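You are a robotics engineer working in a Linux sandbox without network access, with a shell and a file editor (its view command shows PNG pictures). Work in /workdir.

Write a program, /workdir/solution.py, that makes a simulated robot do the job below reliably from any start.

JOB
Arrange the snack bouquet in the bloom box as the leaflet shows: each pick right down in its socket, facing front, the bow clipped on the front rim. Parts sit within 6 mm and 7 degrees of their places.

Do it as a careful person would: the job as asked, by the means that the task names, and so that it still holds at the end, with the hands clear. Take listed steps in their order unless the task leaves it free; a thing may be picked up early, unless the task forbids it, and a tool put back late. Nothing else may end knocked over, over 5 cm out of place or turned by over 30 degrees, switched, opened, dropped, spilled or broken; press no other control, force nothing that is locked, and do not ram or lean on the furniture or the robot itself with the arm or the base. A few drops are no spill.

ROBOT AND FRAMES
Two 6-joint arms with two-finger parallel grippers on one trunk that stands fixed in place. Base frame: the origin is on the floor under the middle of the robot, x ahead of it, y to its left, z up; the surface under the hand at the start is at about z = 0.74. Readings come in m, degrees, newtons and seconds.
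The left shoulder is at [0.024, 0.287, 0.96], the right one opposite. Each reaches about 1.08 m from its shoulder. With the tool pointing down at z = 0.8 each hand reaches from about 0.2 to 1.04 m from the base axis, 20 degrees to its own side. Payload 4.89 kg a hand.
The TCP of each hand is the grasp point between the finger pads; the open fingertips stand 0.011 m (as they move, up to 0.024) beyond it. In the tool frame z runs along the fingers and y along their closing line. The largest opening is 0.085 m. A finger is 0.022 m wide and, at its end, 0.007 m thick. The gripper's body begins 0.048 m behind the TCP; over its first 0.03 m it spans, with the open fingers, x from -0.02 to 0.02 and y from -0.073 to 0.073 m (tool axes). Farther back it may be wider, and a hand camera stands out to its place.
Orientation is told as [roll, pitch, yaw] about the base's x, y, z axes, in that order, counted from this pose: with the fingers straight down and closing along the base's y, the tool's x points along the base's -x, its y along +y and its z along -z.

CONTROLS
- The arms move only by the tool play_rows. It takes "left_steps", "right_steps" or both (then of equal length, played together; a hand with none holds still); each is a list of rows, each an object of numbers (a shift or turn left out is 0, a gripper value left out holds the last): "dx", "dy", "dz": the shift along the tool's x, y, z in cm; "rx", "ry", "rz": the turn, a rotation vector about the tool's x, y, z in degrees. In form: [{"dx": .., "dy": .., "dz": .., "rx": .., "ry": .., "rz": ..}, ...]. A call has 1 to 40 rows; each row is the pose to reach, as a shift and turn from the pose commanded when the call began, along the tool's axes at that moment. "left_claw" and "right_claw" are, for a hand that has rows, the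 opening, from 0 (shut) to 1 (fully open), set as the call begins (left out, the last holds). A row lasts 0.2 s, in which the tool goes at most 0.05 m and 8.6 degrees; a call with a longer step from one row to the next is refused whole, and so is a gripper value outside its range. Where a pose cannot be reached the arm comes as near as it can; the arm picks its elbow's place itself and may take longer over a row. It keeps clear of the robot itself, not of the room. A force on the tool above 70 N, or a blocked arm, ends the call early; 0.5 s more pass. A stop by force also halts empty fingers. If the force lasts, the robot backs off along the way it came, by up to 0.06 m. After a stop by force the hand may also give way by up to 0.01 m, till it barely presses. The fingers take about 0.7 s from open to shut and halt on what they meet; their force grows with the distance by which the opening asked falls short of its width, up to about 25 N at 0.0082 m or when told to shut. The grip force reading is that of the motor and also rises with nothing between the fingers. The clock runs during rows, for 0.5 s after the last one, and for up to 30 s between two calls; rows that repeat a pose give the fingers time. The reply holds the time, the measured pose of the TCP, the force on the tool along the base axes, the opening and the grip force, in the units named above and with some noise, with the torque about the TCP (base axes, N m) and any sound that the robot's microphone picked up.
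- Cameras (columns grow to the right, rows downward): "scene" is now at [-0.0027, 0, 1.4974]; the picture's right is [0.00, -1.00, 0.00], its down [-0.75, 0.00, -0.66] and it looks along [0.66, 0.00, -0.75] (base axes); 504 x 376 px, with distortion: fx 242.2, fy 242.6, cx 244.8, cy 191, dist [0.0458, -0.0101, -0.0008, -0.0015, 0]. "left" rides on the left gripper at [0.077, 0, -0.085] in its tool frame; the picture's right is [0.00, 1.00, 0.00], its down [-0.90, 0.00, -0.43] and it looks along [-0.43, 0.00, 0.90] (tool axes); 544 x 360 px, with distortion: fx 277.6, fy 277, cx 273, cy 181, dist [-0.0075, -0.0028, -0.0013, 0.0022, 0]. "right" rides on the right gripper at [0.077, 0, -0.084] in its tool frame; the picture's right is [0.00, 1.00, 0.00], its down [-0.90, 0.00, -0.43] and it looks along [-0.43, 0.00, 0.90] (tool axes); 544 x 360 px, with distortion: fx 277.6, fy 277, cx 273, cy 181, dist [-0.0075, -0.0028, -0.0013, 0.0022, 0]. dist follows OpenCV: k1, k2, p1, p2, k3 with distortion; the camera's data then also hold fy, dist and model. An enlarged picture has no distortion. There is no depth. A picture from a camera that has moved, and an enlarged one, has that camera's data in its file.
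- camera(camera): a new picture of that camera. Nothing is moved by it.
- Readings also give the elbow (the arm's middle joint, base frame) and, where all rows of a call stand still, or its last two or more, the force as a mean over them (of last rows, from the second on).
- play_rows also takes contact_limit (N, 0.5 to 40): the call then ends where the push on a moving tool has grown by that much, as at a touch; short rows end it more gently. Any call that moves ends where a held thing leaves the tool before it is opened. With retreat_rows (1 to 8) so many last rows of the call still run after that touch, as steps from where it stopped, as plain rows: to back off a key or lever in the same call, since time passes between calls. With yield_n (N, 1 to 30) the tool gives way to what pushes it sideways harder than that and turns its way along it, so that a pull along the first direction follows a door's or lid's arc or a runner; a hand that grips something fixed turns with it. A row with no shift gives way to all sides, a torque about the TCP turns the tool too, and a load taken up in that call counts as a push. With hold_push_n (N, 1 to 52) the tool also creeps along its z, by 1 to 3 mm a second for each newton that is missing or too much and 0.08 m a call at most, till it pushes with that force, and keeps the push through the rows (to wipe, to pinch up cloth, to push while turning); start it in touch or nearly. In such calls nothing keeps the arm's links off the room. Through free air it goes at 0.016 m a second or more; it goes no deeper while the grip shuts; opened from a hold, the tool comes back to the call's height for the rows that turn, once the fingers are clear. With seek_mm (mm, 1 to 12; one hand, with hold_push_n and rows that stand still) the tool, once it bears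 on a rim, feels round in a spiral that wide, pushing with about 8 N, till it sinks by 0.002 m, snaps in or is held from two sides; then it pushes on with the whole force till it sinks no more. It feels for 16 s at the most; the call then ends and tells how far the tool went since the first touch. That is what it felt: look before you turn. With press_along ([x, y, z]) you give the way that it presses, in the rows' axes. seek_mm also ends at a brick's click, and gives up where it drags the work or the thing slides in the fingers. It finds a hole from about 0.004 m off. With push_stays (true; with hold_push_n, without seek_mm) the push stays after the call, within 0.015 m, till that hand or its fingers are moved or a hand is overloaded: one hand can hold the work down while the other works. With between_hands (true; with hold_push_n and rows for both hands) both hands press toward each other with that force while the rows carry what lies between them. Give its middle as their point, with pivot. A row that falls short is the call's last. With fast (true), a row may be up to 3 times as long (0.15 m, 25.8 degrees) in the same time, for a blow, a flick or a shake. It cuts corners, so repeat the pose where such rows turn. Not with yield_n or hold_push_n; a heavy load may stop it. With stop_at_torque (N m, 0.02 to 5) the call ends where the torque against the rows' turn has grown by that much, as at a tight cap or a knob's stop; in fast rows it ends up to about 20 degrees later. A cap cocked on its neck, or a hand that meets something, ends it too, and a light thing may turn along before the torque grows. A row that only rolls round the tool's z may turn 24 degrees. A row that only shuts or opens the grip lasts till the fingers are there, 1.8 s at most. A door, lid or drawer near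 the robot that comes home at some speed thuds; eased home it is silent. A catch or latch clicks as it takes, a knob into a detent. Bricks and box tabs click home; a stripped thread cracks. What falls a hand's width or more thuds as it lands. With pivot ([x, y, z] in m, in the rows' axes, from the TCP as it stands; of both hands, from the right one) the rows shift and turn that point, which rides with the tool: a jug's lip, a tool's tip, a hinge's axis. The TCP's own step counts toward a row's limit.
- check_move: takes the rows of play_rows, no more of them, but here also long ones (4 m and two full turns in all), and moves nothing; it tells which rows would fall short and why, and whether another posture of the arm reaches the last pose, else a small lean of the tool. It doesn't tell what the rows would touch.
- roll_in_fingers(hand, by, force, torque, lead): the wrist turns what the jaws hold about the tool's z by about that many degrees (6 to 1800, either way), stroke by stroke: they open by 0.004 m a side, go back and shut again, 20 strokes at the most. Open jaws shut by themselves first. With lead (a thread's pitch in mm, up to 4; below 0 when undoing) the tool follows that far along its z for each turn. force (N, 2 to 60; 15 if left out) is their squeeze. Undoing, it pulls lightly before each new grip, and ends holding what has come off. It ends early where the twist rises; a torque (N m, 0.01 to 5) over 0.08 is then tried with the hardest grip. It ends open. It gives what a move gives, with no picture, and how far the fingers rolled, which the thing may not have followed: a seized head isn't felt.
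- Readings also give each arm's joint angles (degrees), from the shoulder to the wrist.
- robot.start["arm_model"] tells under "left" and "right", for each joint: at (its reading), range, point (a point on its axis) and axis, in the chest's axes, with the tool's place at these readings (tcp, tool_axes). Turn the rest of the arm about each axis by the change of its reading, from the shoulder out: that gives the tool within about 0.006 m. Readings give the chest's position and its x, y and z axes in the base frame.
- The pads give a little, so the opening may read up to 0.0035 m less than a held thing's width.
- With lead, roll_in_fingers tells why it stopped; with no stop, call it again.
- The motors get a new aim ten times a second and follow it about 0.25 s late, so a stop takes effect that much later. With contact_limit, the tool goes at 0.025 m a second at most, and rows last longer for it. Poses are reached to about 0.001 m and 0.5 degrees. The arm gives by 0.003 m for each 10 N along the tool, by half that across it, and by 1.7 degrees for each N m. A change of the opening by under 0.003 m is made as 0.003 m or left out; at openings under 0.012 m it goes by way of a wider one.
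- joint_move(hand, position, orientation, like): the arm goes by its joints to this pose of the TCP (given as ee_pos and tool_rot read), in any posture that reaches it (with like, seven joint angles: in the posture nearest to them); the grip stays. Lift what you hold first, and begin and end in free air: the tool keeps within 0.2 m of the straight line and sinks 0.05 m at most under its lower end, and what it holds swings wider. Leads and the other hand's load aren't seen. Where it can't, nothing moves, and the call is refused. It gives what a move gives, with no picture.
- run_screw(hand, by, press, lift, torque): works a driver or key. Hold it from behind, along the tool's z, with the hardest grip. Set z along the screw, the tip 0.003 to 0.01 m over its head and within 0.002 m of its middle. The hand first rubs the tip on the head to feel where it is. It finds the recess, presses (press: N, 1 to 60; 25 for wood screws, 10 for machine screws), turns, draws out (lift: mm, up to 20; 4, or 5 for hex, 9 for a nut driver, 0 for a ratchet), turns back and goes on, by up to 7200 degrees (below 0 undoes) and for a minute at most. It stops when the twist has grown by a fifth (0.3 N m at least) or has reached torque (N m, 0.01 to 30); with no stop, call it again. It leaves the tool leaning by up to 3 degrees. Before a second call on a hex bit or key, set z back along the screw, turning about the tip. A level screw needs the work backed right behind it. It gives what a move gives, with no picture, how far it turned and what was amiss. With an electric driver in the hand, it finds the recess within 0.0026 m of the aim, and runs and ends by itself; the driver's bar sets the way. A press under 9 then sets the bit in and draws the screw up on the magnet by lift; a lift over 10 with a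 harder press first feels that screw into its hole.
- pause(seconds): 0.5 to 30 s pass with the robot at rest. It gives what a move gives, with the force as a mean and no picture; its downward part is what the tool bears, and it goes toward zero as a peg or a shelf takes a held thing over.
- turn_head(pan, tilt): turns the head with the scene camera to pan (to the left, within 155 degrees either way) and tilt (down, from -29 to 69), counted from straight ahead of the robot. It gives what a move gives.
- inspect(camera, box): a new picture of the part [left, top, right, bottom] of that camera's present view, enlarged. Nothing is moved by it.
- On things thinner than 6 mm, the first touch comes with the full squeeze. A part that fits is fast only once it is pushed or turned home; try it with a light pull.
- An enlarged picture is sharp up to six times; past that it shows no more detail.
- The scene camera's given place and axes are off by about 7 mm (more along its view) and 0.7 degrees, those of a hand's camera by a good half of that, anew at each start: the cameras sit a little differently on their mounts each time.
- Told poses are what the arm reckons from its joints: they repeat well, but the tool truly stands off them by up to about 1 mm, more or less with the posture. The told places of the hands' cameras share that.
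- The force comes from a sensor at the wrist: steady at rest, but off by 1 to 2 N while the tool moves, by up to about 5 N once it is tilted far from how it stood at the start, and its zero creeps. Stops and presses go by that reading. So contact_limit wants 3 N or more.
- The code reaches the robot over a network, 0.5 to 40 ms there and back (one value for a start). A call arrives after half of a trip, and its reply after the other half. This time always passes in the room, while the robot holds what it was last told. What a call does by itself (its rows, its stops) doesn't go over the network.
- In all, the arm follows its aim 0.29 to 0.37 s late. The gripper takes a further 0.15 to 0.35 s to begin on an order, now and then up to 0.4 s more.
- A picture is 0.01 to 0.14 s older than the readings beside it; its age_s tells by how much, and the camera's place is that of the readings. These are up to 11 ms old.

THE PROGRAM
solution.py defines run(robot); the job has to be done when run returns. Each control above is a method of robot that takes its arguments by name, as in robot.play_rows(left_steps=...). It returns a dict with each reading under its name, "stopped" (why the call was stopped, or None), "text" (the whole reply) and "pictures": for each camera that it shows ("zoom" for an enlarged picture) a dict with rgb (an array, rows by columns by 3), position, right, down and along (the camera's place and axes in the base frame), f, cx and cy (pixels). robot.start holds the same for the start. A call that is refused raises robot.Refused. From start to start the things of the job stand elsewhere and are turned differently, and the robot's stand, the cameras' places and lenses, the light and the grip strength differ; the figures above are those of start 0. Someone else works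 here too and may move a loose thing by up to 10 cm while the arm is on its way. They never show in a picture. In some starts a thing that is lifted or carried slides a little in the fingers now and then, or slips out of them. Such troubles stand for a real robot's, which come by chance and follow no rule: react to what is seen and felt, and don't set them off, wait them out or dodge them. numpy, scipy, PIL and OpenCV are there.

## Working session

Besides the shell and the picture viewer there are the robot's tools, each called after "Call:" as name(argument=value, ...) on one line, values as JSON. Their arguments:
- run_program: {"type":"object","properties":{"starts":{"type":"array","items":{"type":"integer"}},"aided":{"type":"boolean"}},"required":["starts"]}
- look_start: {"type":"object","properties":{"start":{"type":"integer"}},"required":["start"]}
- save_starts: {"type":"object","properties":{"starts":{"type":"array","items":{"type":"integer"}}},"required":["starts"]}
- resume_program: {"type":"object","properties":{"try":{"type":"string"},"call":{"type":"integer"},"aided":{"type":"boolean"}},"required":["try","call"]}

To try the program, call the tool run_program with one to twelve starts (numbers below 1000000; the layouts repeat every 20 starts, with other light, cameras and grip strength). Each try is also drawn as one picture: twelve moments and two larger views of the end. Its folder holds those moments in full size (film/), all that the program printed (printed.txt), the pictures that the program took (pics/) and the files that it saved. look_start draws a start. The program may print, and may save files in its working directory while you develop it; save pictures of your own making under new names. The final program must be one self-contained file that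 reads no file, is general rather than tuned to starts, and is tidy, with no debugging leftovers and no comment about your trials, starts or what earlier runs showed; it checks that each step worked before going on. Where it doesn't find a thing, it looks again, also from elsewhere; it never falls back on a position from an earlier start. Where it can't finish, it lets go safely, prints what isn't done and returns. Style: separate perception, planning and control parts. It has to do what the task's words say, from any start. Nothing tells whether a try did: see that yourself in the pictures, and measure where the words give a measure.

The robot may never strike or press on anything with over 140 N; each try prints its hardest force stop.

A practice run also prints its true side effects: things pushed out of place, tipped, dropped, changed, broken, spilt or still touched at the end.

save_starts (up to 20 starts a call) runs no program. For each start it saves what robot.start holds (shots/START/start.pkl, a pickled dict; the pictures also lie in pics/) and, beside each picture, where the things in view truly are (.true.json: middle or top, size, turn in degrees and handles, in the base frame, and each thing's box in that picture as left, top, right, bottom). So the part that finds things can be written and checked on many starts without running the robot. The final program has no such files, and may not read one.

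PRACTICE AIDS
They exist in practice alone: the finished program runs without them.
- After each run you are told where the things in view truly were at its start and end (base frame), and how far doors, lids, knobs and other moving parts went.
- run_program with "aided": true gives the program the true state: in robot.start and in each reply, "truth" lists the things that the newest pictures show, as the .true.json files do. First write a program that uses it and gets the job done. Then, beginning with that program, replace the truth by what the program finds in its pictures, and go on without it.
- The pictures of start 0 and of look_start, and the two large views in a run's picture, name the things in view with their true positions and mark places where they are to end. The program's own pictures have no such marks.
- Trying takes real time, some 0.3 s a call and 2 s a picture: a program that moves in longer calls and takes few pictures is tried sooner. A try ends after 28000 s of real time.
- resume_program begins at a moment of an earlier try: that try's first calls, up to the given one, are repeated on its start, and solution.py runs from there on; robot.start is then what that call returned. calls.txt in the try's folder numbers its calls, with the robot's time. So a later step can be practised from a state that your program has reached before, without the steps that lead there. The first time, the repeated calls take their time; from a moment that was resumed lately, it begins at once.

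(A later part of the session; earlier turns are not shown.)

```bash
cd /workdir && cat src/10_geometry* src/20_models*
```

```text
"""Arrange the snack bouquet in the bloom box, in the order that the leaflet gives.

The file has five parts: geometry, models, perception, planning and control.
Lengths are in metres, angles in degrees and poses are 4 x 4 matrices, unless said otherwise.
"""
import contextlib
import copy
import itertools
from dataclasses import dataclass

import cv2
import numpy as np
from scipy.sparse.csgraph import dijkstra
from scipy.spatial.transform import Rotation

MM = 0.001

# ======================================================================================
# Geometry
# ======================================================================================

CORNERS = np.array(list(itertools.product((-1, 1), repeat=3)), float)


def pose(position=(0, 0, 0), axes=np.eye(3)):
    T = np.eye(4)
    T[:3, :3], T[:3, 3] = axes, position
    return T


def shift(x=0.0, y=0.0, z=0.0):
    return pose((x, y, z))


def twist(v):
    """Pose(s) from a shift and a rotation vector in radians."""
    v = np.asarray(v, float)
    T = np.tile(np.eye(4), v.shape[:-1] + (1, 1))
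    T[..., :3, :3] = Rotation.from_rotvec(v[..., 3:].reshape(-1, 3)).as_matrix().reshape(v.shape[:-1] + (3, 3))
    T[..., :3, 3] = v[..., :3]
    return T


def turn(axis, angle):
    """Pose(s) turned about the x, y or z axis."""
    return twist(np.multiply.outer(np.radians(angle), np.eye(6)[3 + "xyz".index(axis)]))


def untwist(T):
    return np.concatenate([T[..., :3, 3], Rotation.from_matrix(T[..., :3, :3]).as_rotvec()], -1)


def inv(T):
    return np.linalg.inv(T)


def apply(T, points):
    return np.asarray(points, float) @ np.swapaxes(T[..., :3, :3], -1, -2) + (
        T[:3, 3] if T.ndim == 2 else T[..., None, :3, 3])


def unit(v):
    return v / np.maximum(np.linalg.norm(v, axis=-1, keepdims=True), 1e-12)


def apart(A, B):
    """Distance and angle between two poses."""
    d = untwist(inv(A) @ B)
    return np.linalg.norm(d[..., :3], axis=-1), np.degrees(np.linalg.norm(d[..., 3:], axis=-1))


def between(A, B, step=0.01, angle=3.0, most=39):
    """Poses on the straight way from A (left out) to B."""
    length, swing = apart(A, B)
    n = min(int(np.ceil(max(length / step, swing / angle, 1))), most)
    return A @ twist(untwist(inv(A) @ B) * np.linspace(1 / n, 1, n)[:, None])


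class Solids:
    """Cuboids, each with a pose, half sizes and the name of its colour."""

    def __init__(self, poses=(), halves=(), colours=()):
        self.poses = np.asarray(poses, float).reshape(-1, 4, 4)
        self.halves = np.asarray(halves, float).reshape(-1, 3)
        self.colours = np.asarray(colours, dtype="U8")

    def __len__(self):
        return len(self.halves)

    def __add__(self, other):
        return Solids(np.concatenate([self.poses, other.poses]), np.concatenate([self.halves, other.halves]),
                      np.concatenate([self.colours, other.colours]))

    def __getitem__(self, index):
        return Solids(self.poses[index], self.halves[index], self.colours[index])

    def at(self, T):
        return Solids(T @ self.poses, self.halves, self.colours)

    def only(self, *colours):
        return self[np.isin(self.colours, colours)]

    def grown(self, by):
        return Solids(self.poses, self.halves + by, self.colours)

    def blank(self):
        return Solids(self.poses, self.halves, [""] * len(self))

    def corners(self):
        return apply(self.poses, CORNERS * self.halves[:, None]).reshape(-1, 3)

    def distance(self, points):
        """Distance from each point to the nearest cuboid."""
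        nearest = np.full(len(points), np.inf)
        for T, half in zip(self.poses, self.halves):
            beyond = np.maximum(np.abs((points - T[:3, 3]) @ T[:3, :3]) - half, 0)
            nearest = np.minimum(nearest, np.linalg.norm(beyond, axis=1))
        return nearest

    def hits(self, origin, ends):
        """Where each ray first enters each cuboid, as a share of the way to its end (inf if it misses)."""
        axes = self.poses[:, :3, :3]
        start = np.einsum("ni,nij->nj", origin - self.poses[:, :3, 3], axes)[:, None]
        way = (ends - origin) @ axes
        way[np.abs(way) < 1e-12] = 1e-12
        a, b = (-self.halves[:, None] - start) / way, (self.halves[:, None] - start) / way
        enter, leave = np.minimum(a, b).max(2), np.maximum(a, b).min(2)
        return np.where((enter < leave) & (enter > 0), enter, np.inf)

    def hide(self, origin, points):
        return (self.hits(origin, points) < 1).any(0)


def join(parts):
    return sum(parts, Solids())


def block(x, y, z, colour=""):
    """A cuboid from its spans in millimetres; a single number spans that far to both sides."""
    spans = np.array([sorted(s) if np.ndim(s) else (-s, s) for s in (x, y, z)], float) * MM
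    return Solids(pose(spans.mean(1)), (spans[:, 1] - spans[:, 0]) / 2, [colour])


def disc(radius, y, z, colour):
    """An octagon about the y axis, at the height z (millimetres)."""
    return join(block(radius, y, 0.414 * radius, colour).at(shift(z=z * MM) @ turn("y", a))
                for a in (0, 45, 90, 135))


def gaps(poses, halves, fixed, limit):
    """Least gap, up to limit, from moving cuboids (states x cuboids) to fixed ones, for each state.

    Thick moving cuboids are an arm's links, and count as rounded.
    """
    least = np.full(len(poses), float(limit))
    radius = np.where(halves.min(1) > 0.035, halves.min(1), 0)
    reach = np.einsum("smij,mj->smi", np.abs(poses[..., :3, :3]), halves) + limit
    low, high = poses[..., :3, 3] - reach, poses[..., :3, 3] + reach
    size = np.einsum("nij,nj->ni", np.abs(fixed.poses[:, :3, :3]), fixed.halves)
    fixed_low, fixed_high = fixed.poses[:, :3, 3] - size, fixed.poses[:, :3, 3] + size
    m, n = np.nonzero(((low.min(0)[:, None] < fixed_high) & (high.max(0)[:, None] > fixed_low)).all(2))
    s, k = np.nonzero(((low[:, m] < fixed_high[n]) & (high[:, m] > fixed_low[n])).all(2))
    if len(s):
        A, B = poses[s, m[k]], fixed.poses[n[k]]
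        a, b = np.swapaxes(A[:, :3, :3], 1, 2), np.swapaxes(B[:, :3, :3], 1, 2)
        axes = np.concatenate([a, b, unit(np.cross(a[:, :, None], b[:, None]).reshape(-1, 9, 3))], 1)
        spread = (np.abs(axes @ A[:, :3, :3]) @ (halves - radius[:, None])[m[k], :, None] + radius[m[k], None, None]
                  + np.abs(axes @ B[:, :3, :3]) @ fixed.halves[n[k], :, None])
        gap = (np.abs(axes @ (A - B)[:, :3, 3:]) - spread)[..., 0]
        np.minimum.at(least, s, np.where(axes.any(2), gap, -np.inf).max(1))
    return least


# ======================================================================================
# Models: the things of the job and the robot (their figures are in millimetres)
# ======================================================================================

TABLE = 0.74


def spots(x, y, z):
    return np.array(list(itertools.product(np.atleast_1d(x), np.atleast_1d(y), np.atleast_1d(z))), float) * MM


def ring(x, y, z):
    """Points round a level rectangle."""
    along = np.linspace(-0.8, 0.8, 5)
    return np.concatenate([spots(x * along, (-y, y), z), spots((-x, x), y * along, z)])


def circle(radius, y, z, count=8):
    """Points round the y axis, at the height z."""
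    return apply(shift(z=z * MM) @ turn("y", np.arange(count) * 360 / count), spots(radius, y, 0))[:, 0]


def border(x, low, high):
    """Points round an upright card."""
    return np.vstack([spots((-x, x), -2, np.linspace(low, high, 7)[1:-1]), spots((-x / 2, x / 2), -2, (low, high))])


@dataclass(frozen=True, eq=False)
class Model:
    name: str
    solids: Solids
    pattern: list      # of (colour or colours from the front and the back, whether it is wanted there, points)


@dataclass(frozen=True, eq=False)
class Part(Model):
    head: np.ndarray   # points in the head
    foot: np.ndarray   # points in what goes into the seat
    signs: list        # the entries of a pattern that tell whether the part stands in a seat
    hold: np.ndarray   # the point that comes between the pads
    thickness: float   # in the grip
    opening: float     # of the fingers on their way to it
    give: float        # the share of its width that it keeps in a grip
    way_in: tuple      # poses in the seat's frame: well clear of it, just over it, and halfway in


@dataclass(frozen=True, eq=False)
class Pick(Part):
    """A pick's origin is its tip; z runs to its head and its front looks along -y."""
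    colour: str        # of the stick
    bare: float        # length of the stick below the head


def make_pick(name, colour, body, front, marks, bare, stick, hold, thickness, opening, give=1.0):
    """A stick runs on behind the head; against yellow its edges can't be told, so there it is left out."""
    solids = block(3.5, 1.2, (0, 2), colour) + block(4, 1.5, (2, bare if front == "yellow" else stick), colour) + body
    shaft, both = np.linspace(4, bare - 4, 6), (colour, colour)
    spine = (front, colour), True, spots(0, 0, np.linspace(bare + 7, stick - 6, 8))
    pattern = [(both, True, spots((-1.5, 1.5), 0, shaft)), (both, False, spots((-8, 8), 0, shaft)),
               (both, False, spots((-2, 2), 0, (-5, -8, -11))), spine] + marks
    signs = [(both, True, spots(0, 0, np.linspace(31, bare - 3, 6))), spine]
    return Pick(name, solids, pattern, marks[0][2], spots(0, 0, np.linspace(0, bare, 8)), signs,
                np.array([0, *hold]) * MM, thickness * MM, opening * MM, give,
                (shift(z=0.05), shift(z=0.037), shift(z=0.014)), colour, bare * MM)


def make_daisy(name, petals):
    marks = [((petals, petals), True, circle(13, -8, 70, 12)[np.arange(12) != 3]),
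             (("edge", "edge"), True, circle(16, -9, 70)),
             (("pollen", "stem"), True, spots((-1, 1), -7, 70)), ((petals, "stem"), True, spots((-6, 6), -4, 70))]
    return make_pick(name, "stem", disc(21, (-14.5, -1.5), 70, ""), petals, marks, 49, 73, (-4, 73), 7, 30, 0.5)


def make_card(name, body, front, inside, outline, *figures):
    return make_pick(name, "stick", body, front,
                     [((front, "plain"), True, inside), (("edge", "edge"), True, outline)], *figures)


def make_packet(name, half, low, high, colours, *figures):
    marks = [(colours, True, spots(np.array([-0.75, 0.75]) * half, -6, np.linspace(low + 6, high - 6, 7))),
             (("edge", "edge"), True, border(half - 1, low, high) - (0, 4 * MM, 0))]
    return make_pick(name, "stick", block(half, (-12.5, -1.5), (low, high)), colours[0], marks, low, *figures)


PINK_DAISY, WHITE_DAISY = make_daisy("pink daisy", "petal"), make_daisy("white daisy", "plain")
OWL = make_card("owl", block(17.5, (-2.5, -1.5), (50, 144)), "ink",
                spots((-5, 7), -2, (57, 64, 71, 79, 86, 98, 104, 110, 137)),
                border(14.5, 50, 142), 50, 113, (-2, 133), 1, 24)
GREETING = make_card("greeting", disc(29.5, (-2.5, -1.5), 103, ""), "blue", spots((-16, 16), -2, (90, 103, 116)),
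                     circle(28.5, -2, 103, 14), 73, 115, (-0.5, 117), 4, 22)
MONEY = make_card("money", block(32.5, (-2.5, -1.5), (84, 236)), "note", spots((-20, 20), -2, (100, 140, 180, 220)),
                  border(32.5, 84, 236), 84, 198, (-2, 217), 1, 32)
COCONUT = make_packet("coconut", 19, 57, 162, ("wrapper", "wrapper"), 128, (-5.5, 137), 14, 28)
WAFER = make_packet("wafer", 32, 68, 185, ("yellow", "yellow"), 148, (-7, 172), 11, 28)


def make_bow():
    """The bow's origin lies in its clip's slot, where the rim ends up."""
    loops = [(shift(z=-17 * MM) @ turn("y", side * angle), length)
             for angle, length in ((27, 18), (72, 28), (108, 26)) for side in (-1, 1)]
    solids = (block(9, (-3.5, -1.8), (-26, 0), "clip") + block(9, (1.8, 3.7), (-16, 0), "clip")
              + block(9, (-3.5, 3.7), (0, 2.2), "clip")
              + join(block(5, (-14, -5.3), (0, length)).at(T) for T, length in loops))
    ends, beyond = (np.vstack([apply(T, spots((-3, 3), -10, length + more)) for T, length in loops])
                    for more in (-2.5, 4))
    pattern = [("clip", True, ends), ("clip", True, spots((-8, 8), 2.7, (-15, 1.2))),
               ("clip", True, spots((-8, 8), -2.6, (-25, 1.2))), ("clip", False, beyond[4:]),
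               ("clip", False, np.vstack([spots((-7, 7), 8, 6), spots((-20, 20), -9, 3), spots(0, -9, -31)])),
               (("edge", "clip"), True, circle(5, -15, -17)),
               (("yellow", "edge"), False, spots((-4, 4), 3.7, (-10, -5)))]
    head = spots((-20, -8, 0, 8, 20), -10, (-17, -11))
    return Part("bow", solids, pattern, head, spots((-8, 8), (-2, 3), (-16, -8, 0)), [("clip", True, head)],
                np.array([0, -5.5, -19]) * MM, 55 * MM, 72 * MM, 1.0,
                (shift(0, -0.02, 0.021), shift(0, 0.0007, 0.02), shift(0, 0.0007, 0.004)))


BOW = make_bow()


def socket_at(x, row, lean):
    return shift(x * MM, (26 * row - 39) * MM, 37.7 * MM) @ turn("y", np.sign(x) * lean)


# The leaflet's steps: which part goes where in the box, whose front looks along -y.
RIM = shift(0, -54.5 * MM, 68 * MM)
LEAFLET = [
    [(PINK_DAISY, socket_at(-58, 0, 20)), (WHITE_DAISY, socket_at(-20, 0, 6)),
     (WHITE_DAISY, socket_at(20, 0, 6)), (PINK_DAISY, socket_at(58, 0, 20))],
    [(OWL, socket_at(-45, 1, 16)), (GREETING, socket_at(0, 1, 0)), (OWL, socket_at(45, 1, 16))],
    [(WAFER, socket_at(-24, 2, 9)), (WAFER, socket_at(24, 2, 9)),
     (COCONUT, socket_at(-66, 2, 24)), (COCONUT, socket_at(66, 2, 24))],
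    [(MONEY, socket_at(-46, 3, 18)), (MONEY, socket_at(0, 3, 0)), (MONEY, socket_at(46, 3, 18))],
    [(BOW, RIM)],
]
SOCKETS = [seat for step in LEAFLET[:-1] for _, seat in step]
BOX = Model(
    "bloom box",
    join(block(95, (53 * s, 56 * s), (36, 68), "box") + block((92 * s, 95 * s), 53, (36, 68), "box") for s in (-1, 1))
    + block(95, 56, (1, 35.9), "box") + block(95.3, 56.3, (0, 9)) + block(92, 53, (35, 36))
    + join(block(6.35, 3.7, (-4, 27.8), "socket").at(seat) for seat in SOCKETS),
    [("box", True, ring(93.5, 54.5, 60)), ("box", False, ring(70, 35, 66)), ("box", False, ring(112, 73, 0)),
     ("holder", True, np.concatenate([apply(seat, spots(0, 0, (16, 24))) for seat in SOCKETS]))])


def make_rack(name, columns):
    """A rack, and what stands in it from front to back in its left and right column."""
    places = [(kind, shift(x * MM, (60 * row - 90) * MM, (60.5 if kind is BOW else 16) * MM))
              for x, column in zip((-48, 48), columns) for row, kind in enumerate(column)]
    sockets = [seat for kind, seat in places if kind is not BOW]
    solids = block(84.2, 111.3, (0, 14), "wood") + join(block(6.3, 3.7, (-3, 18.5), "holder").at(s) for s in sockets)
    solids += join(block(15, 1.5, (-44, 0)).at(seat) for kind, seat in places if kind is BOW)
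    pattern = [("wood", True, np.concatenate([ring(75, 102, 14), spots((-20, 20), (-60, 0, 60), 14)])),
               ("wood", False, ring(97, 124, 7)),
               ("wood", False, np.concatenate([apply(seat, spots(0, 0, (4, 14))) for seat in sockets]))]
    return Model(name, solids, pattern), places


RACKS = [make_rack("flower rack", [(BOW, WHITE_DAISY, PINK_DAISY, OWL), (PINK_DAISY, WHITE_DAISY, GREETING, OWL)]),
         make_rack("snack rack", [(COCONUT, WAFER, MONEY, MONEY), (COCONUT, WAFER, MONEY)])]

FULL_GAP = 0.085
NUMB = 5 * MM  # the margin round the wrist, its camera and the links, whose touches are not felt
DOWN = turn("y", 180)
CAMERA = shift(0.0775, 0, -0.085) @ turn("y", -25.6) @ turn("z", 90)


def fingertip(gap):
    """How far the fingertips stand beyond the TCP."""
    return (np.sqrt(57.15 ** 2 - (gap / MM / 2 - 5) ** 2) - 32) * MM


def link(start, end, width, thickness):
    """A bar between two points of the tool's y-z plane."""
    dy, dz = np.subtract(end, start)
    bar = block(width, thickness, (0, np.hypot(dy, dz) + thickness))
    return bar.at(shift(0, start[0] * MM, start[1] * MM) @ turn("x", np.degrees(np.arctan2(-dy, dz))))


def gripper(gap):
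    pad, tip = gap / MM / 2, fingertip(gap) / MM
    knuckle = np.interp(pad, (0, 15, 42.5), (56, 61, 65)), np.interp(pad, (0, 15, 42.5), (-62, -69, -85))
    finger = (block(11, (pad, pad + 7), (tip - 8, tip)) + block(11, (pad, pad + 11), (tip - 22, tip - 8))
              + block(12, (pad, pad + 15), (tip - 48, tip - 22)) + link(knuckle, (pad + 22, tip - 46), 14, 7)
              + link((12.7, -77), (pad + 7.7, tip - 46), 19.5, 6) + link((31, -88), knuckle, 14, 8))
    numb = (block(42, 42, (-304, -76)) + block((-55, -30), 18, (-121, -84))
            + block((66, 100), 15, (-116, -82)) + block((37, 70), 8, (-130, -100)))
    return finger + finger.at(turn("z", 180)) + block(20, 44, (-101, -48)) + numb.grown(NUMB)


def jaws(gap):
    """The space between the pads."""
    return block(9, gap / MM / 2, fingertip(gap) / MM - np.array([35, 1]))


class Arm:
    """The kinematics of one arm."""
    UPPER, LOWER, INSET, WRIST, HAND = 0.425, 0.392, 0.134, 0.1, 0.242
    LOW, HIGH = np.array([-120, -45, 14, -50, 20, -171]), np.array([120, 105, 156, 215, 147, 171])

    def __init__(self, side):
        self.sign = 1 if side == "left" else -1
        self.base = shift(0.06, 0.42 * self.sign, 0.96)
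        inward = -self.sign
        self.links = (block(62, (70 * inward, 205 * inward), (-62, 487))
                      + block(42, (-35 * inward, 49 * inward), (-50, 434))
                      + block(42, (-56 * inward, 168 * inward), 42) + block((-52, 152), 42, 42)).grown(NUMB)

    def frames(self, q):
        """Poses of the four links and of the tool."""
        q, g = np.moveaxis(q, -1, 0), self.sign
        upper = self.base @ turn("z", -g * q[0]) @ turn("y", q[1])
        lower = upper @ shift(z=self.UPPER) @ turn("y", q[2])
        first = lower @ shift(z=self.LOWER) @ turn("y", -q[3])
        second = first @ shift(y=-g * self.INSET)
        tool = second @ shift(self.WRIST) @ turn("x", g * (q[4] - 90)) @ turn("z", g * q[5]) @ DOWN @ shift(z=self.HAND)
        return np.stack([upper, lower, first, second, tool], -3)

    def tool(self, q):
        return self.frames(q)[..., -1, :, :]

    def joints(self, T):
        """Joint angles for tool poses, elbow up; nan where they are out of reach."""
        g, x, z = self.sign, T[..., :3, 0], T[..., :3, 2]
        wrist = T[..., :3, 3] - self.HAND * z - self.base[:3, 3]
        with np.errstate(invalid="ignore"):
            heading = (np.arctan2(wrist[..., 1], wrist[..., 0])
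                       + g * np.arcsin(self.INSET / np.hypot(wrist[..., 0], wrist[..., 1])))
            c, s = np.cos(heading), np.sin(heading)
            pitch = np.arctan2(-z[..., 0] * c - z[..., 1] * s, -z[..., 2])
            w = np.stack([np.cos(pitch) * c, np.cos(pitch) * s, -np.sin(pitch)], -1)
            wrist = wrist - self.WRIST * w
            u, v = wrist[..., 0] * c + wrist[..., 1] * s, wrist[..., 2]
            stretch = (u * u + v * v - self.UPPER ** 2 - self.LOWER ** 2) / (2 * self.UPPER * self.LOWER)
            elbow = np.arccos(stretch - np.clip(stretch - 1, 0, 0.05))
            shoulder = (np.arctan2(u, v)
                        - np.arctan2(self.LOWER * np.sin(elbow), self.UPPER + self.LOWER * np.cos(elbow)))
            sway = np.arccos(g * (z[..., 0] * s - z[..., 1] * c))
            roll = np.arctan2(g * (x * np.cross(z, w)).sum(-1), -(x * w).sum(-1))
        return np.degrees(np.stack([-g * heading, shoulder, elbow, shoulder + elbow - pitch, sway, roll], -1))

    def allows(self, q):
        return ((q >= self.LOW) & (q <= self.HIGH)).all(-1)


class Thing:
    """A model at its place: on the table, or riding on a carrier (a rack, the box or a hand)."""

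    def __init__(self, model, local, carrier=None):
        self.model, self.local, self.carrier = model, local, carrier
        self.misses = 0       # how often the fingers have missed it, or it has missed its seat
        self.pinched = False  # it is held in a way that does not take it to its seat
        self.home = False     # it has been pushed right down in its seat
        self.checked = False  # and has been seen there afterwards
        self.doubted = False  # it may have been moved

    @property
    def pose(self):
        return self.local if self.carrier is None else self.carrier.pose @ self.local

    def solids(self):
        return self.model.solids.at(self.pose)

    def pass_to(self, carrier):
        self.local, self.carrier = self.pose if carrier is None else inv(carrier.pose) @ self.pose, carrier
```

```bash
cd /workdir && cat src/30_perception.py
```

```text
# ======================================================================================
# Perception
# ======================================================================================

# Each colour is one or more ranges: middle hue, its spread, least and most saturation, least and most brightness.
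COLOURS = {
    "socket": [(203, 36, 0.16, 9, 0, 9)],
    "holder": [(228, 50, 0.16, 9, 0, 9)],
    "stem": [(248, 22, 0.3, 9, 0, 9)],
    "yellow": [(272, 12, 0.6, 9, 0, 9)],
    "pollen": [(280, 18, 0.3, 9, 0.2, 9)],
    "stick": [(287, 10, 0.25, 1.1, 0.15, 9)],
    "wood": [(306, 15, 0.22, 1.0, 0.1, 9)],
    "box": [(12, 34, 0.11, 0.6, 0.1, 9)],
    "petal": [(27, 24, 0.35, 9, 0.1, 9)],
    "note": [(35, 45, 0.07, 0.6, 0.2, 9)],
    "clip": [(56, 20, 0.4, 9, 0, 9)],
    "blue": [(147, 30, 0.25, 9, 0.1, 9)],
    "wrapper": [(60, 45, 0.055, 9, 0.15, 9), (200, 40, 0.07, 0.4, 0.4, 9)],
    "plain": [(0, 999, 0, 0.16, 0.35, 9)],
    "ink": [(0, 999, 0, 0.3, 0, 0.55), (115, 50, 0.15, 9, 0, 9)],
}
LEVEL = np.array([1, 1, 0, 0, 0, 1.0])
RANDOM = np.random.default_rng(0)


def spread_of(distance, angle):
    return np.concatenate([np.broadcast_to(distance, 3), np.radians(np.broadcast_to(angle, 3))])


def ramp(value, zero, one):
    return np.clip((value - zero) / (one - zero + 1e-9), 0, 1)


def sample(image, pixels):
    """The image at pixels (rows x columns x 2), and 0 outside it."""
    return np.concatenate([cv2.remap(image, part.astype(np.float32), None, cv2.INTER_LINEAR)
                           for part in np.array_split(pixels, 1 + len(pixels) // 30000)])


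def white_of(rgb):
    """The colour that the brighter grey parts of a picture have, or None."""
    pixels = cv2.blur(rgb, (3, 3))[::3, ::3].reshape(-1, 3) + 8.0
    grey = pixels[(np.abs(np.log(pixels / pixels[:, 1:2])).max(1) < 0.22) & (pixels[:, 1] > 70) & (pixels.max(1) < 258)]
    if len(grey) < 0.1 * len(pixels):
        return None
    return np.median(grey[grey[:, 1] >= np.percentile(grey[:, 1], 40)], 0)


def glare_of(rgb):
    """From 0 to 1, where each channel of a picture has run over."""
    return ramp(cv2.blur(rgb, (3, 3)).astype(np.float32), 243, 250)


class Camera:
    """What is learnt about a camera: how it sits on its mount, its colour cast, and how much it is dazzled."""

    def __init__(self):
        self.mount, self.casts, self.glares = np.eye(4), [], []

    def balanced(self, rgb):
        white, glare = white_of(rgb), glare_of(rgb)
        self.glares.append(glare[..., 1].mean())
        if white is not None:
            self.casts.append(white / white[1])
        cast = np.median(self.casts, 0) if self.casts else np.ones(3)
        image = ((rgb + 8.0) / cast / (190 if white is None else white[1])).astype(np.float32)
        return image + glare * (image.max(2, keepdims=True) - image)


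class View:
    """An undistorted picture, with the camera's pose and the solids that may stand in its way."""

    def __init__(self, picture, camera, known, slack=0.4 * MM):
        axes = Rotation.from_matrix(np.column_stack([picture[k] for k in ("right", "down", "along")])).as_matrix()
        self.told, self.camera, self.known, self.slack = pose(picture["position"], axes), camera, known, slack
        self.f, self.centre = picture["f"], np.array([picture["cx"], picture["cy"]])
        self.image = cv2.GaussianBlur(camera.balanced(picture["rgb"]), (0, 0), 0.8)
        glare, ratios = glare_of(picture["rgb"]), np.log(self.image / self.image[..., 1:2])
        self.red, self.blue = ratios[..., 0], ratios[..., 2] * (1 + 0.7 * glare[..., 1])
        self.glare, self.shape, self.maps = glare[..., 0].copy(), self.red.shape, {}
        self.free = self.outside(known)

    @property
    def pose(self):
        return self.told @ self.camera.mount

    def pixels(self, local):
        """Where points of the camera's frame show."""
        return np.clip(self.f * local[..., :2] / np.maximum(local[..., 2:], 1e-4) + self.centre, -9e3, 9e3)

    def project(self, points):
        return self.pixels(apply(inv(self.pose), points))

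    def outside(self, solids):
        """A map that is 1 where none of the solids shows."""
        free = np.ones(self.shape, np.float32)
        for corners in apply(inv(self.pose) @ solids.poses, CORNERS * solids.halves[:, None]):
            if corners[:, 2].min() > 0.004:
                cv2.fillConvexPoly(free, cv2.convexHull(np.round(self.pixels(corners)).astype(np.int32)), 0)
        return free

    def masked(self, solids):
        """This view, with the parts left out where the solids show."""
        view = copy.copy(self)
        view.free, view.maps = self.free * self.outside(solids), {}
        return view

    def shade(self, hue, spread, least, most, dark, bright):
        """A map from 0 to 1 of a range of colour. In a glare, things may be redder than they show."""
        reddest, brightness = self.red + self.glare * np.abs(self.blue), self.image.max(2)
        red = np.clip(self.blue * np.tan(np.radians(90 - hue)), self.red, reddest)
        off, saturation = (np.degrees(np.arctan2(self.blue, red)) - hue + 180) % 360 - 180, np.hypot(red, self.blue)
        return (ramp(np.abs(off), spread, 0.55 * spread)
                * ramp(saturation, 0.8 * least - 1e-3, 1.2 * least) * ramp(saturation, 1.15 * most, 0.85 * most)
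                * ramp(brightness, 0.8 * dark, 1.2 * dark) * ramp(brightness, 1.2 * bright, 0.8 * bright))

    def colour(self, name):
        """A map from 0 to 1 of a colour, or of the nearness of an edge."""
        if name == "edge" and name not in self.maps:
            smooth = cv2.GaussianBlur(np.log(self.image), (0, 0), 0.8)
            steep = np.hypot(*np.gradient(smooth, axis=(0, 1))).max(2)
            self.maps[name] = cv2.dilate(ramp(steep, 0.012, 0.024), np.ones((3, 3)))
        if name not in self.maps:
            self.maps[name] = np.max([self.shade(*limits) for limits in COLOURS[name]], 0)
        return self.maps[name].astype(np.float32, copy=False)

    def evidence(self, name, blur):
        """Two channels, blurred by so many pixels: the colour where the view is free, and where it is free."""
        key = name, int(np.ceil(blur))
        if key not in self.maps:
            self.maps[key] = cv2.GaussianBlur(np.dstack([self.colour(name) * self.free, self.free]), (0, 0), key[1])
        return self.maps[key]


def sides(colours, T):
    """The colours of a pattern's entry, each with how far a camera that has the model at T can see it."""
    if isinstance(colours, str):
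        return [(colours, np.ones(T.shape[:-2]))]
    front = (T[..., :3, 1] * unit(T[..., :3, 3])).sum(-1)
    return [(name, ramp(sign * front, 0.1, 0.3)) for name, sign in zip(colours, (1, -1))]


def likeness(views, pattern, poses, blur):
    """From 0 to 1, how well the pictures show the pattern at each of the poses."""
    if len(poses) > 20000:
        return np.concatenate([likeness(views, pattern, part, blur)
                               for part in np.array_split(poses, 1 + len(poses) // 20000)])
    cameras = [(inv(view.pose) @ poses).astype(np.float32) for view in views]
    score = np.ones(len(poses))
    for colours, wanted, points in pattern:
        total = 0
        for view, T in zip(views, cameras):
            pixels, width = view.pixels(apply(T, points)), blur * view.f / max(np.median(T[:, 2, 3]), 0.1)
            for name, weight in sides(colours, T):
                total = total + weight * sample(view.evidence(name, width), pixels).sum(1).T
        found, seen = total
        doubt = 0.1 * len(points) * len(views)
        score *= 0.03 + 0.97 * ((found if wanted else seen - found) + (0.1 if wanted else 0.7) * doubt) / (seen + doubt)
        if wanted:
            lowest = poses[:, 2, 3] + (poses[:, 2, :3] @ points.T).min(1)
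            score *= 0.1 + 0.9 * ramp(lowest + blur, TABLE - 0.008, TABLE - 0.002)
    return score


def likeliest(views, pattern, poses, blur, count):
    return poses[np.argsort(-likeness(views, pattern, poses, blur))[:count]]


def search(views, pattern, guesses, spread, keep=24):
    """The best pose and its likeness: the best guesses are shaken, by less and less."""
    blur = spread[0] / 2
    best, middle = likeliest(views, pattern, guesses, blur, keep), pose(pattern[0][2].mean(0))
    for scale in (1, 0.8, 0.6, 0.4, 0.25, 0.15):
        steps = RANDOM.normal(size=(len(best), 2400 // len(best), 6)) * spread * scale
        steps[:, 0] = 0
        tries = best[:, None] @ middle @ twist(steps) @ inv(middle)
        scores = likeness(views, pattern, tries.reshape(-1, 4, 4), blur * scale).reshape(tries.shape[:2])
        order = np.argsort(-scores.max(1))[:max(3, 2 * len(best) // 3)]
        best = tries[order, scores.argmax(1)[order]]
    return best[0], scores.max()


def edge_points(solids, step):
    """Points on the coloured cuboids' edges: place, direction, the normals of both faces, and the cuboid."""
    rows = []
    for index in np.flatnonzero(solids.colours != ""):
        T, half = solids.poses[index], solids.halves[index]
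        for a, sign_b, sign_c in itertools.product(range(3), (-1, 1), (-1, 1)):
            b, c, n = (a + 1) % 3, (a + 2) % 3, int(np.clip(2 * half[a] / step, 1, 30))
            along, one, other = T[:3, a], sign_b * T[:3, b], sign_c * T[:3, c]
            rows += [(T[:3, 3] + half[b] * one + half[c] * other + t * half[a] * along, along, one, other, index)
                     for t in (2 * np.arange(n) + 1) / n - 1]
    return [np.array(column) for column in zip(*rows)]


def outline(solids, edges, others, eye):
    """Those edge points that part their colour from another one, with the directions across the edge."""
    points, along, one, other, index = edges
    rays = points - eye
    turning = ((one * rays).sum(1) < 0) != ((other * rays).sum(1) < 0)
    across = unit(np.cross(along, rays))
    across *= np.sign((across * (one + other)).sum(1, keepdims=True))
    points, across, index = points[turning], across[turning], index[turning]
    inner, outer = solids.hits(eye, points - 0.1 * MM * across), solids.hits(eye, points + 1.2 * MM * across)
    ours = (inner.argmin(0) == index) & ((solids.colours[outer.argmin(0)] != solids.colours[index])
                                         | np.isinf(outer.min(0)))
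    points, across, index = points[ours], across[ours], index[ours]
    seen = ~others.hide(eye, points)
    return points[seen], across[seen], solids.colours[index[seen]]


def match_edges(view, local, across, colours, reach):
    """For outline points in the camera's frame: the edge's normal and its offset in pixels (nan if there is none)."""
    pixels = view.pixels(local)
    normals = unit(view.pixels(local + 1e-4 * across) - pixels)
    span = int(np.ceil(2 * reach)) + 8
    t = np.arange(-span, span + 1) / 2
    lines = pixels[:, None] + normals[:, None] * t[:, None]
    colour = np.zeros(lines.shape[:2])
    for name in set(colours):
        colour[colours == name] = sample(view.colour(name), lines[colours == name])
    profile = sample(view.image, lines)
    slope = np.linalg.norm(profile[:, 2:] - profile[:, :-2], axis=2)
    before, here, after = slope[:, 6:-8], slope[:, 7:-7], slope[:, 8:-6]
    n = here.shape[1]
    contrast = np.max([colour[:, k:k + n] for k in (3, 5)], 0) - np.mean([colour[:, k:k + n] for k in (14, 16)], 0)
    peak = (here >= before) & (here > after) & (contrast > 0.3) & (here > 0.008)
    score = peak * contrast * np.sqrt(here) * np.exp(-0.7 * (t[8:-8] / reach) ** 2)
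    at = np.arange(len(local)), score.argmax(1)
    offset = t[8:-8][at[1]] + 0.25 * (before - after)[at] / np.minimum((before + after - 2 * here)[at], -1e-9)
    return normals, np.where(score[at] > 0, offset, np.nan)


@dataclass
class Fit:
    pose: np.ndarray
    mount: np.ndarray    # correction of the camera's mount
    share: float         # of the visible outline that the pictures bear out
    visible: int         # points of that outline
    discord: float       # between the pictures: the sum of the squares of their shifts, in units of their slack


def fit(views, solids, guess, spread, reach, mount_spread=np.zeros(6), step=3 * MM):
    """Lay the solids' outline on the pictures' edges, looking for them within reach of the guess."""
    edges = edge_points(solids, step)
    sigma = np.concatenate([spread, mount_spread, np.repeat([view.slack for view in views], 3)])
    state = np.zeros(len(sigma))
    for width in np.geomspace(reach, 0.6 * MM, 7):
        T, normal, gradient = guess @ twist(sigma[:6] * state[:6]), np.eye(len(sigma)), -state
        visible = count = 0
        for k, view in enumerate(views):
            own = slice(12 + 3 * k, 15 + 3 * k)
            camera = inv(T) @ view.pose @ twist(sigma[6:12] * state[6:12]) @ pose(sigma[own] * state[own])
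            points, across, colours = outline(solids, edges, view.known.at(inv(T)), camera[:3, 3])
            local = apply(inv(camera), points)
            pixels = view.pixels(local)
            inside = ((pixels > 6) & (pixels < np.array(view.shape[::-1]) - 7)).all(1)
            if not inside.any():
                continue
            points, local, colours = points[inside], local[inside], colours[inside]
            window = np.clip(width * view.f / np.median(local[:, 2]), 1.5, 40)
            normals, offset = match_edges(view, local, across[inside] @ camera[:3, :3], colours, 1.5 * window)
            pull = np.column_stack([normals, -(normals * local[:, :2]).sum(1) / local[:, 2]]) * view.f / local[:, 2:]
            turned = pull @ camera[:3, :3].T
            J = np.zeros((len(points), len(sigma)))
            J[:, :12], J[:, own] = np.hstack([turned, np.cross(points, turned), -pull, -np.cross(local, pull)]), -pull
            J *= sigma
            weight = np.nan_to_num(1 / (1 + (offset / window) ** 2) ** 2) / max(1.0, window / 3) ** 2
            normal += J.T @ (weight[:, None] * J)
            gradient = gradient + J.T @ (weight * np.nan_to_num(offset))
            matched = np.abs(offset) < window
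            washed_out = sample(view.glare, (pixels[inside] - normals)[None])[0] @ ~matched
            visible, count = visible + len(points) - int(0.75 * washed_out), count + int(matched.sum())
        state = state + np.linalg.solve(normal, gradient)
    return Fit(guess @ twist(sigma[:6] * state[:6]), twist(sigma[6:12] * state[6:12]),
               count / max(visible, 1), visible, state[12:] @ state[12:])


def on_table(xs, ys, heights=(0,)):
    return np.array(list(itertools.product(xs, ys, TABLE + np.asarray(heights))))


def around(place, radius, step, heights=(0,)):
    offsets = np.arange(-radius, radius + step / 2, step)
    return on_table(place[0] + offsets, place[1] + offsets, heights)


def placed(points, turns=np.eye(4)[None]):
    """Each of the poses in turns, shifted to each of the points."""
    T = np.repeat(turns[None], len(points), 0)
    T[..., :3, 3] += points[:, None]
    return T.reshape(-1, 4, 4)


def likely_points(views, pattern, points, blur, count):
    """The points at which a pattern that does not depend on the turn suits best."""
    return likeliest(views, pattern, placed(points), blur, count)[:, :3, 3]


def find_stand(views, model, load, places, headings=range(0, 360, 6)):
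    """The pose and likeness of the box or a rack, with the given load, near one of the places."""
    plain_to_see = {BOW: "clip", WAFER: "yellow"}
    pattern = model.pattern + [(plain_to_see[part.model], True, apply(part.local, part.model.head)) for part in load
                               if part.model in plain_to_see][:2]
    name, _, points = model.pattern[0]
    patch = apply(turn("z", np.arange(0, 360, 30)), spots((45, 70), 0, points[:, 2].mean() / MM)).reshape(-1, 3)
    guesses = placed(likely_points(views, [(name, True, patch)], places, 0.015, 1500), turn("z", headings))
    return search(views, pattern, guesses, spread_of(0.007, 4) * LEVEL, keep=40)


def find_bow(views, place, radius):
    """The pose and likeness of the bow near the place, whichever way up it lies."""
    blob = [("clip", True, spots((-4, 4), (-4, 4), (-3, 3))), ("clip", False, ring(36, 36, 0))]
    points = likely_points(views, blob, around(place, radius, 0.004, np.arange(0.01, 0.13, 0.006)), 0.005, 40)
    turns = (turn("z", np.arange(0, 360, 15))[:, None] @ turn("y", np.arange(-60, 91, 30))).reshape(-1, 1, 4, 4)
    found = [search(views, BOW.pattern,
                    placed(points, (turns @ turn("x", tilts) @ shift(0, 0.007, 0.015)).reshape(-1, 4, 4)),
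                    spread_of(0.002, 8), keep=48) for tilts in np.arange(-170, 180, 20).reshape(2, -1)]
    return max(found, key=lambda each: each[1])


def find_on_post(view, guess):
    """The pose of the bow on its post, along which it may have slid."""
    return likeliest([view], BOW.pattern[:5], guess @ placed(spots(np.arange(-18, 18.1, 0.5), 0, 0)), 0.8 * MM, 1)[0]


def find_on_rim(views, seat):
    """The pose and likeness of the bow hanging on the box's rim near its seat, however high or askew."""
    offsets = placed(spots(np.arange(-45, 46, 3), (0, 4, 8), np.arange(0, 19, 3)), turn("y", np.arange(-45, 46, 9)))
    return search(views, BOW.pattern, seat @ offsets, spread_of(0.002, (4, 6, 3)))


def find_loose(views, kind, place, radius):
    """The pose and likeness of a pick that lies, leans or stands near the place: first its stick, then its head."""
    thin = [(kind.colour, True, spots(0, 0, 0)), (kind.colour, False, ring(10, 10, 0)[::2])]
    points = likely_points(views, thin, around(place, radius, 0.003, np.arange(0.002, 0.15, 0.005)), 0.002, 1200)
    turns = turn("z", np.arange(0, 360, 8))[:, None] @ turn("x", np.arange(0, 136, 15)) @ shift(z=-0.6 * kind.bare)
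    sticks = placed(points, turns.reshape(-1, 4, 4))
    sticks = sticks[apply(sticks, [(0, 0, 0), (0, 0, kind.hold[2])])[..., 2].min(1) > TABLE - 0.008]
    sticks = likeliest(views, [(kind.colour, True, kind.foot[2:-1])], sticks, 0.002, 30000)
    sticks = likeliest(views, kind.pattern[:3], sticks, 0.002, 3000)
    guesses = (sticks[:, None] @ turn("z", np.arange(0, 360, 45))).reshape(-1, 4, 4)
    return search(views, kind.pattern, guesses, spread_of(0.003, (4, 3, 10)), keep=48)


def find_standing(views, kind, sockets, screen):
    """The pose of a pick that stands in one of the sockets, right down or not; None if it doesn't show."""
    poses = (sockets[:, None] @ placed(spots(0, 0, np.arange(0, 17, 2)))).reshape(-1, 4, 4)
    best = likeliest(views, kind.signs + kind.pattern[4:], poses, 0.002, 1)[0]
    return best if presence(views, Thing(kind, best), screen) > 0.7 else None


def find_held(views, part, tool, gap):
    """The pose of a part in the fingers, where it may have slid between the pads; None if it doesn't show."""
    kind, pads = part.model, tool @ shift(z=fingertip(gap) - 0.012)
    guesses = squared(part, pads, gap) if part.pinched else part.pose[None]
    solids, pattern = squeezed(kind, tool[:3, 1] @ guesses[0, :3, :3], gap)
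    pattern = pattern if part.pinched or kind is BOW else pattern[:3]
    slides = RANDOM.normal(size=(6000, 6)) * spread_of((0.009, 0.002, 0.009), (3, 12, 3)) * RANDOM.random((6000, 1))
    guesses = ((pads @ twist(slides) @ inv(pads))[:, None] @ guesses).reshape(-1, 4, 4)
    searched, score = search(views, pattern, guesses, spread_of(0.002, (2, 2, 0)))

    def best_fit(starts, reach):
        fits = [fit(views, solids, start, spread_of(0.003, (4, 4, 1)), reach, step=MM) for start in starts]
        return max(fits, key=lambda found: (found.visible * found.share ** 2
                                            * likeness(views, pattern, found.pose[None], MM)[0]))

    if part.pinched:
        found = best_fit([searched], 0.003)
        return part.pose if score < 0.002 else found.pose if found.share > 0.55 else searched
    found = best_fit([searched, part.pose, shift(z=-0.005) @ part.pose], 0.003)
    found = best_fit(found.pose @ placed(spots(0, 0, (0, -4, 4, -8, 8))), 0.0015)
    return found.pose if found.share > 0.4 else None


def squared(pick, pads, gap):
    """The poses that a pinched pick may have turned to.

    The pads set it square, and on the stick their gap tells which way.
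    """
    local = inv(pick.pose) @ pads
    by_faces = gap < 0.0057 * pick.model.give if local[2, 3] < pick.model.bare else abs(local[1, 1]) > 0.7
    turns = turn("z", np.degrees(np.arctan2(local[1, 1], local[0, 1])) + 90 * by_faces + np.array([0, 180]))
    return pick.pose @ turns[turns[:, 0, 0] > -0.5]


def squeezed(kind, closing, gap):
    """A part's solids and pattern in a grip that closes along one of its axes."""
    scale = np.where((np.abs(closing) == np.abs(closing).max()) & (0.003 < gap < 0.01), kind.give, 1)
    poses = kind.solids.poses.copy()
    poses[:, :3, 3] *= scale
    return (Solids(poses, kind.solids.halves * scale, kind.solids.colours),
            [(colours, wanted, points * scale) for colours, wanted, points in kind.pattern])


def signs_of(part):
    return apply(part.pose, np.vstack([points for _, _, points in part.model.signs]))


def presence(views, part, screen):
    """How much of what should show of a part does show, from 0 to 1. What can't be seen counts in its favour."""
    leans = turn("y", np.arange(-4, 5))[:, None] @ turn("x", np.arange(-3, 4, 1.5))
    poses = part.pose @ leans.reshape(-1, 4, 4)
    found, seen = np.full(len(poses), 2.0), 2.0
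    for view, (colours, _, points) in itertools.product(views, part.model.signs):
        pixels = view.project(apply(part.pose, points))
        clear = ((pixels > 0) & (pixels < view.shape[::-1])).all(1)
        clear &= ~(view.known + screen).hide(view.pose[:3, 3], apply(part.pose, points))
        for name, weight in sides(colours, inv(view.pose) @ part.pose):
            if name != "plain":
                found += weight * sample(view.colour(name), view.project(apply(poses, points))) @ clear
                seen += weight * clear.sum()
    return found.max() / seen


def surface_points(views):
    """Points of whatever has a texture, in the first view's frame, from pictures taken a little apart."""
    def detail(view):
        grey = np.log(view.image.mean(2))
        return grey - cv2.GaussianBlur(grey, (0, 0), 3)

    def lens(view):
        return np.array([[view.f, 0, view.centre[0]], [0, view.f, view.centre[1]], [0, 0, 1]])

    first, details = views[0], [detail(view) for view in views]
    nearness = np.linspace(1 / 1.1, 1 / 0.22, 110)
    costs = np.zeros((len(nearness),) + first.shape, np.float32)
    for view, image in zip(views[1:], details[1:]):
        T = inv(view.pose) @ first.pose
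        for cost, w in zip(costs, nearness):
            H = lens(view) @ (T[:3, :3] + np.outer(T[:3, 3], (0, 0, w))) @ inv(lens(first))
            seen = cv2.warpPerspective(image, H, image.shape[::-1], flags=cv2.INTER_LINEAR | cv2.WARP_INVERSE_MAP)
            cost += cv2.blur((seen - details[0]) ** 2, (9, 9)) / (len(views) - 1)
    best, least, energy = costs.argmin(0), costs.min(0), cv2.blur(details[0] ** 2, (9, 9))
    costs[np.abs(np.arange(len(nearness))[:, None, None] - best) < 6] = np.inf
    sure = ((least < 0.3 * energy) & (costs.min(0) > 2.5 * least) & (best > 0) & (details[0] ** 2 > 0.5 * energy)
            & (energy > 0.02 ** 2) & (cv2.erode(first.free, np.ones((15, 15))) > 0))
    rows, columns = np.nonzero(sure)
    return np.column_stack([columns, rows, np.ones(len(rows))]) @ inv(lens(first)).T / nearness[best[sure], None]


def columns_under(points, cell=0.02):
    """Upright cuboids from the table up to the points, where enough of these lie together."""
    cells, index = np.unique(np.floor(points[:, :2] / cell), axis=0, return_inverse=True)
    columns = []
    for k in range(len(cells)):
        members = points[index.ravel() == k]
        if len(members) >= 10:
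            low, high = np.percentile(members[:, :2], (5, 95), axis=0)
            top = np.sort(members[:, 2])[-6]
            columns.append(Solids(shift(*(low + high) / 2, (TABLE + top) / 2),
                                  (*(high - low) / 2, (top - TABLE) / 2), [""]))
    return join(columns).grown(0.004)


def bare_places(view, stands):
    """Places on the table near the robot that are bare and far from its edges, the best first."""
    def rings(*radii):
        return apply(turn("z", np.arange(0, 360, 15)), spots(radii, 0, 0)).reshape(-1, 3)

    points, wide = on_table(np.arange(0.3, 0.7, 0.035), np.arange(-0.28, 0.29, 0.035)), rings(100, 130, 160, 190)
    points = points[stands.distance(points) > 0.06]
    score = (likeness([view], [("plain", True, rings(20, 45, 70)), ("edge", False, rings(20, 45, 70))],
                      placed(points), 0.005)
             * likeness([view.masked(stands.grown(0.01))], [("plain", True, wide), ("edge", False, wide)],
                        placed(points), 0.005))
    return points[np.argsort(0.3 * np.linalg.norm(points[:, :2] - (0.42, 0), axis=1) - score)[:16]]
```

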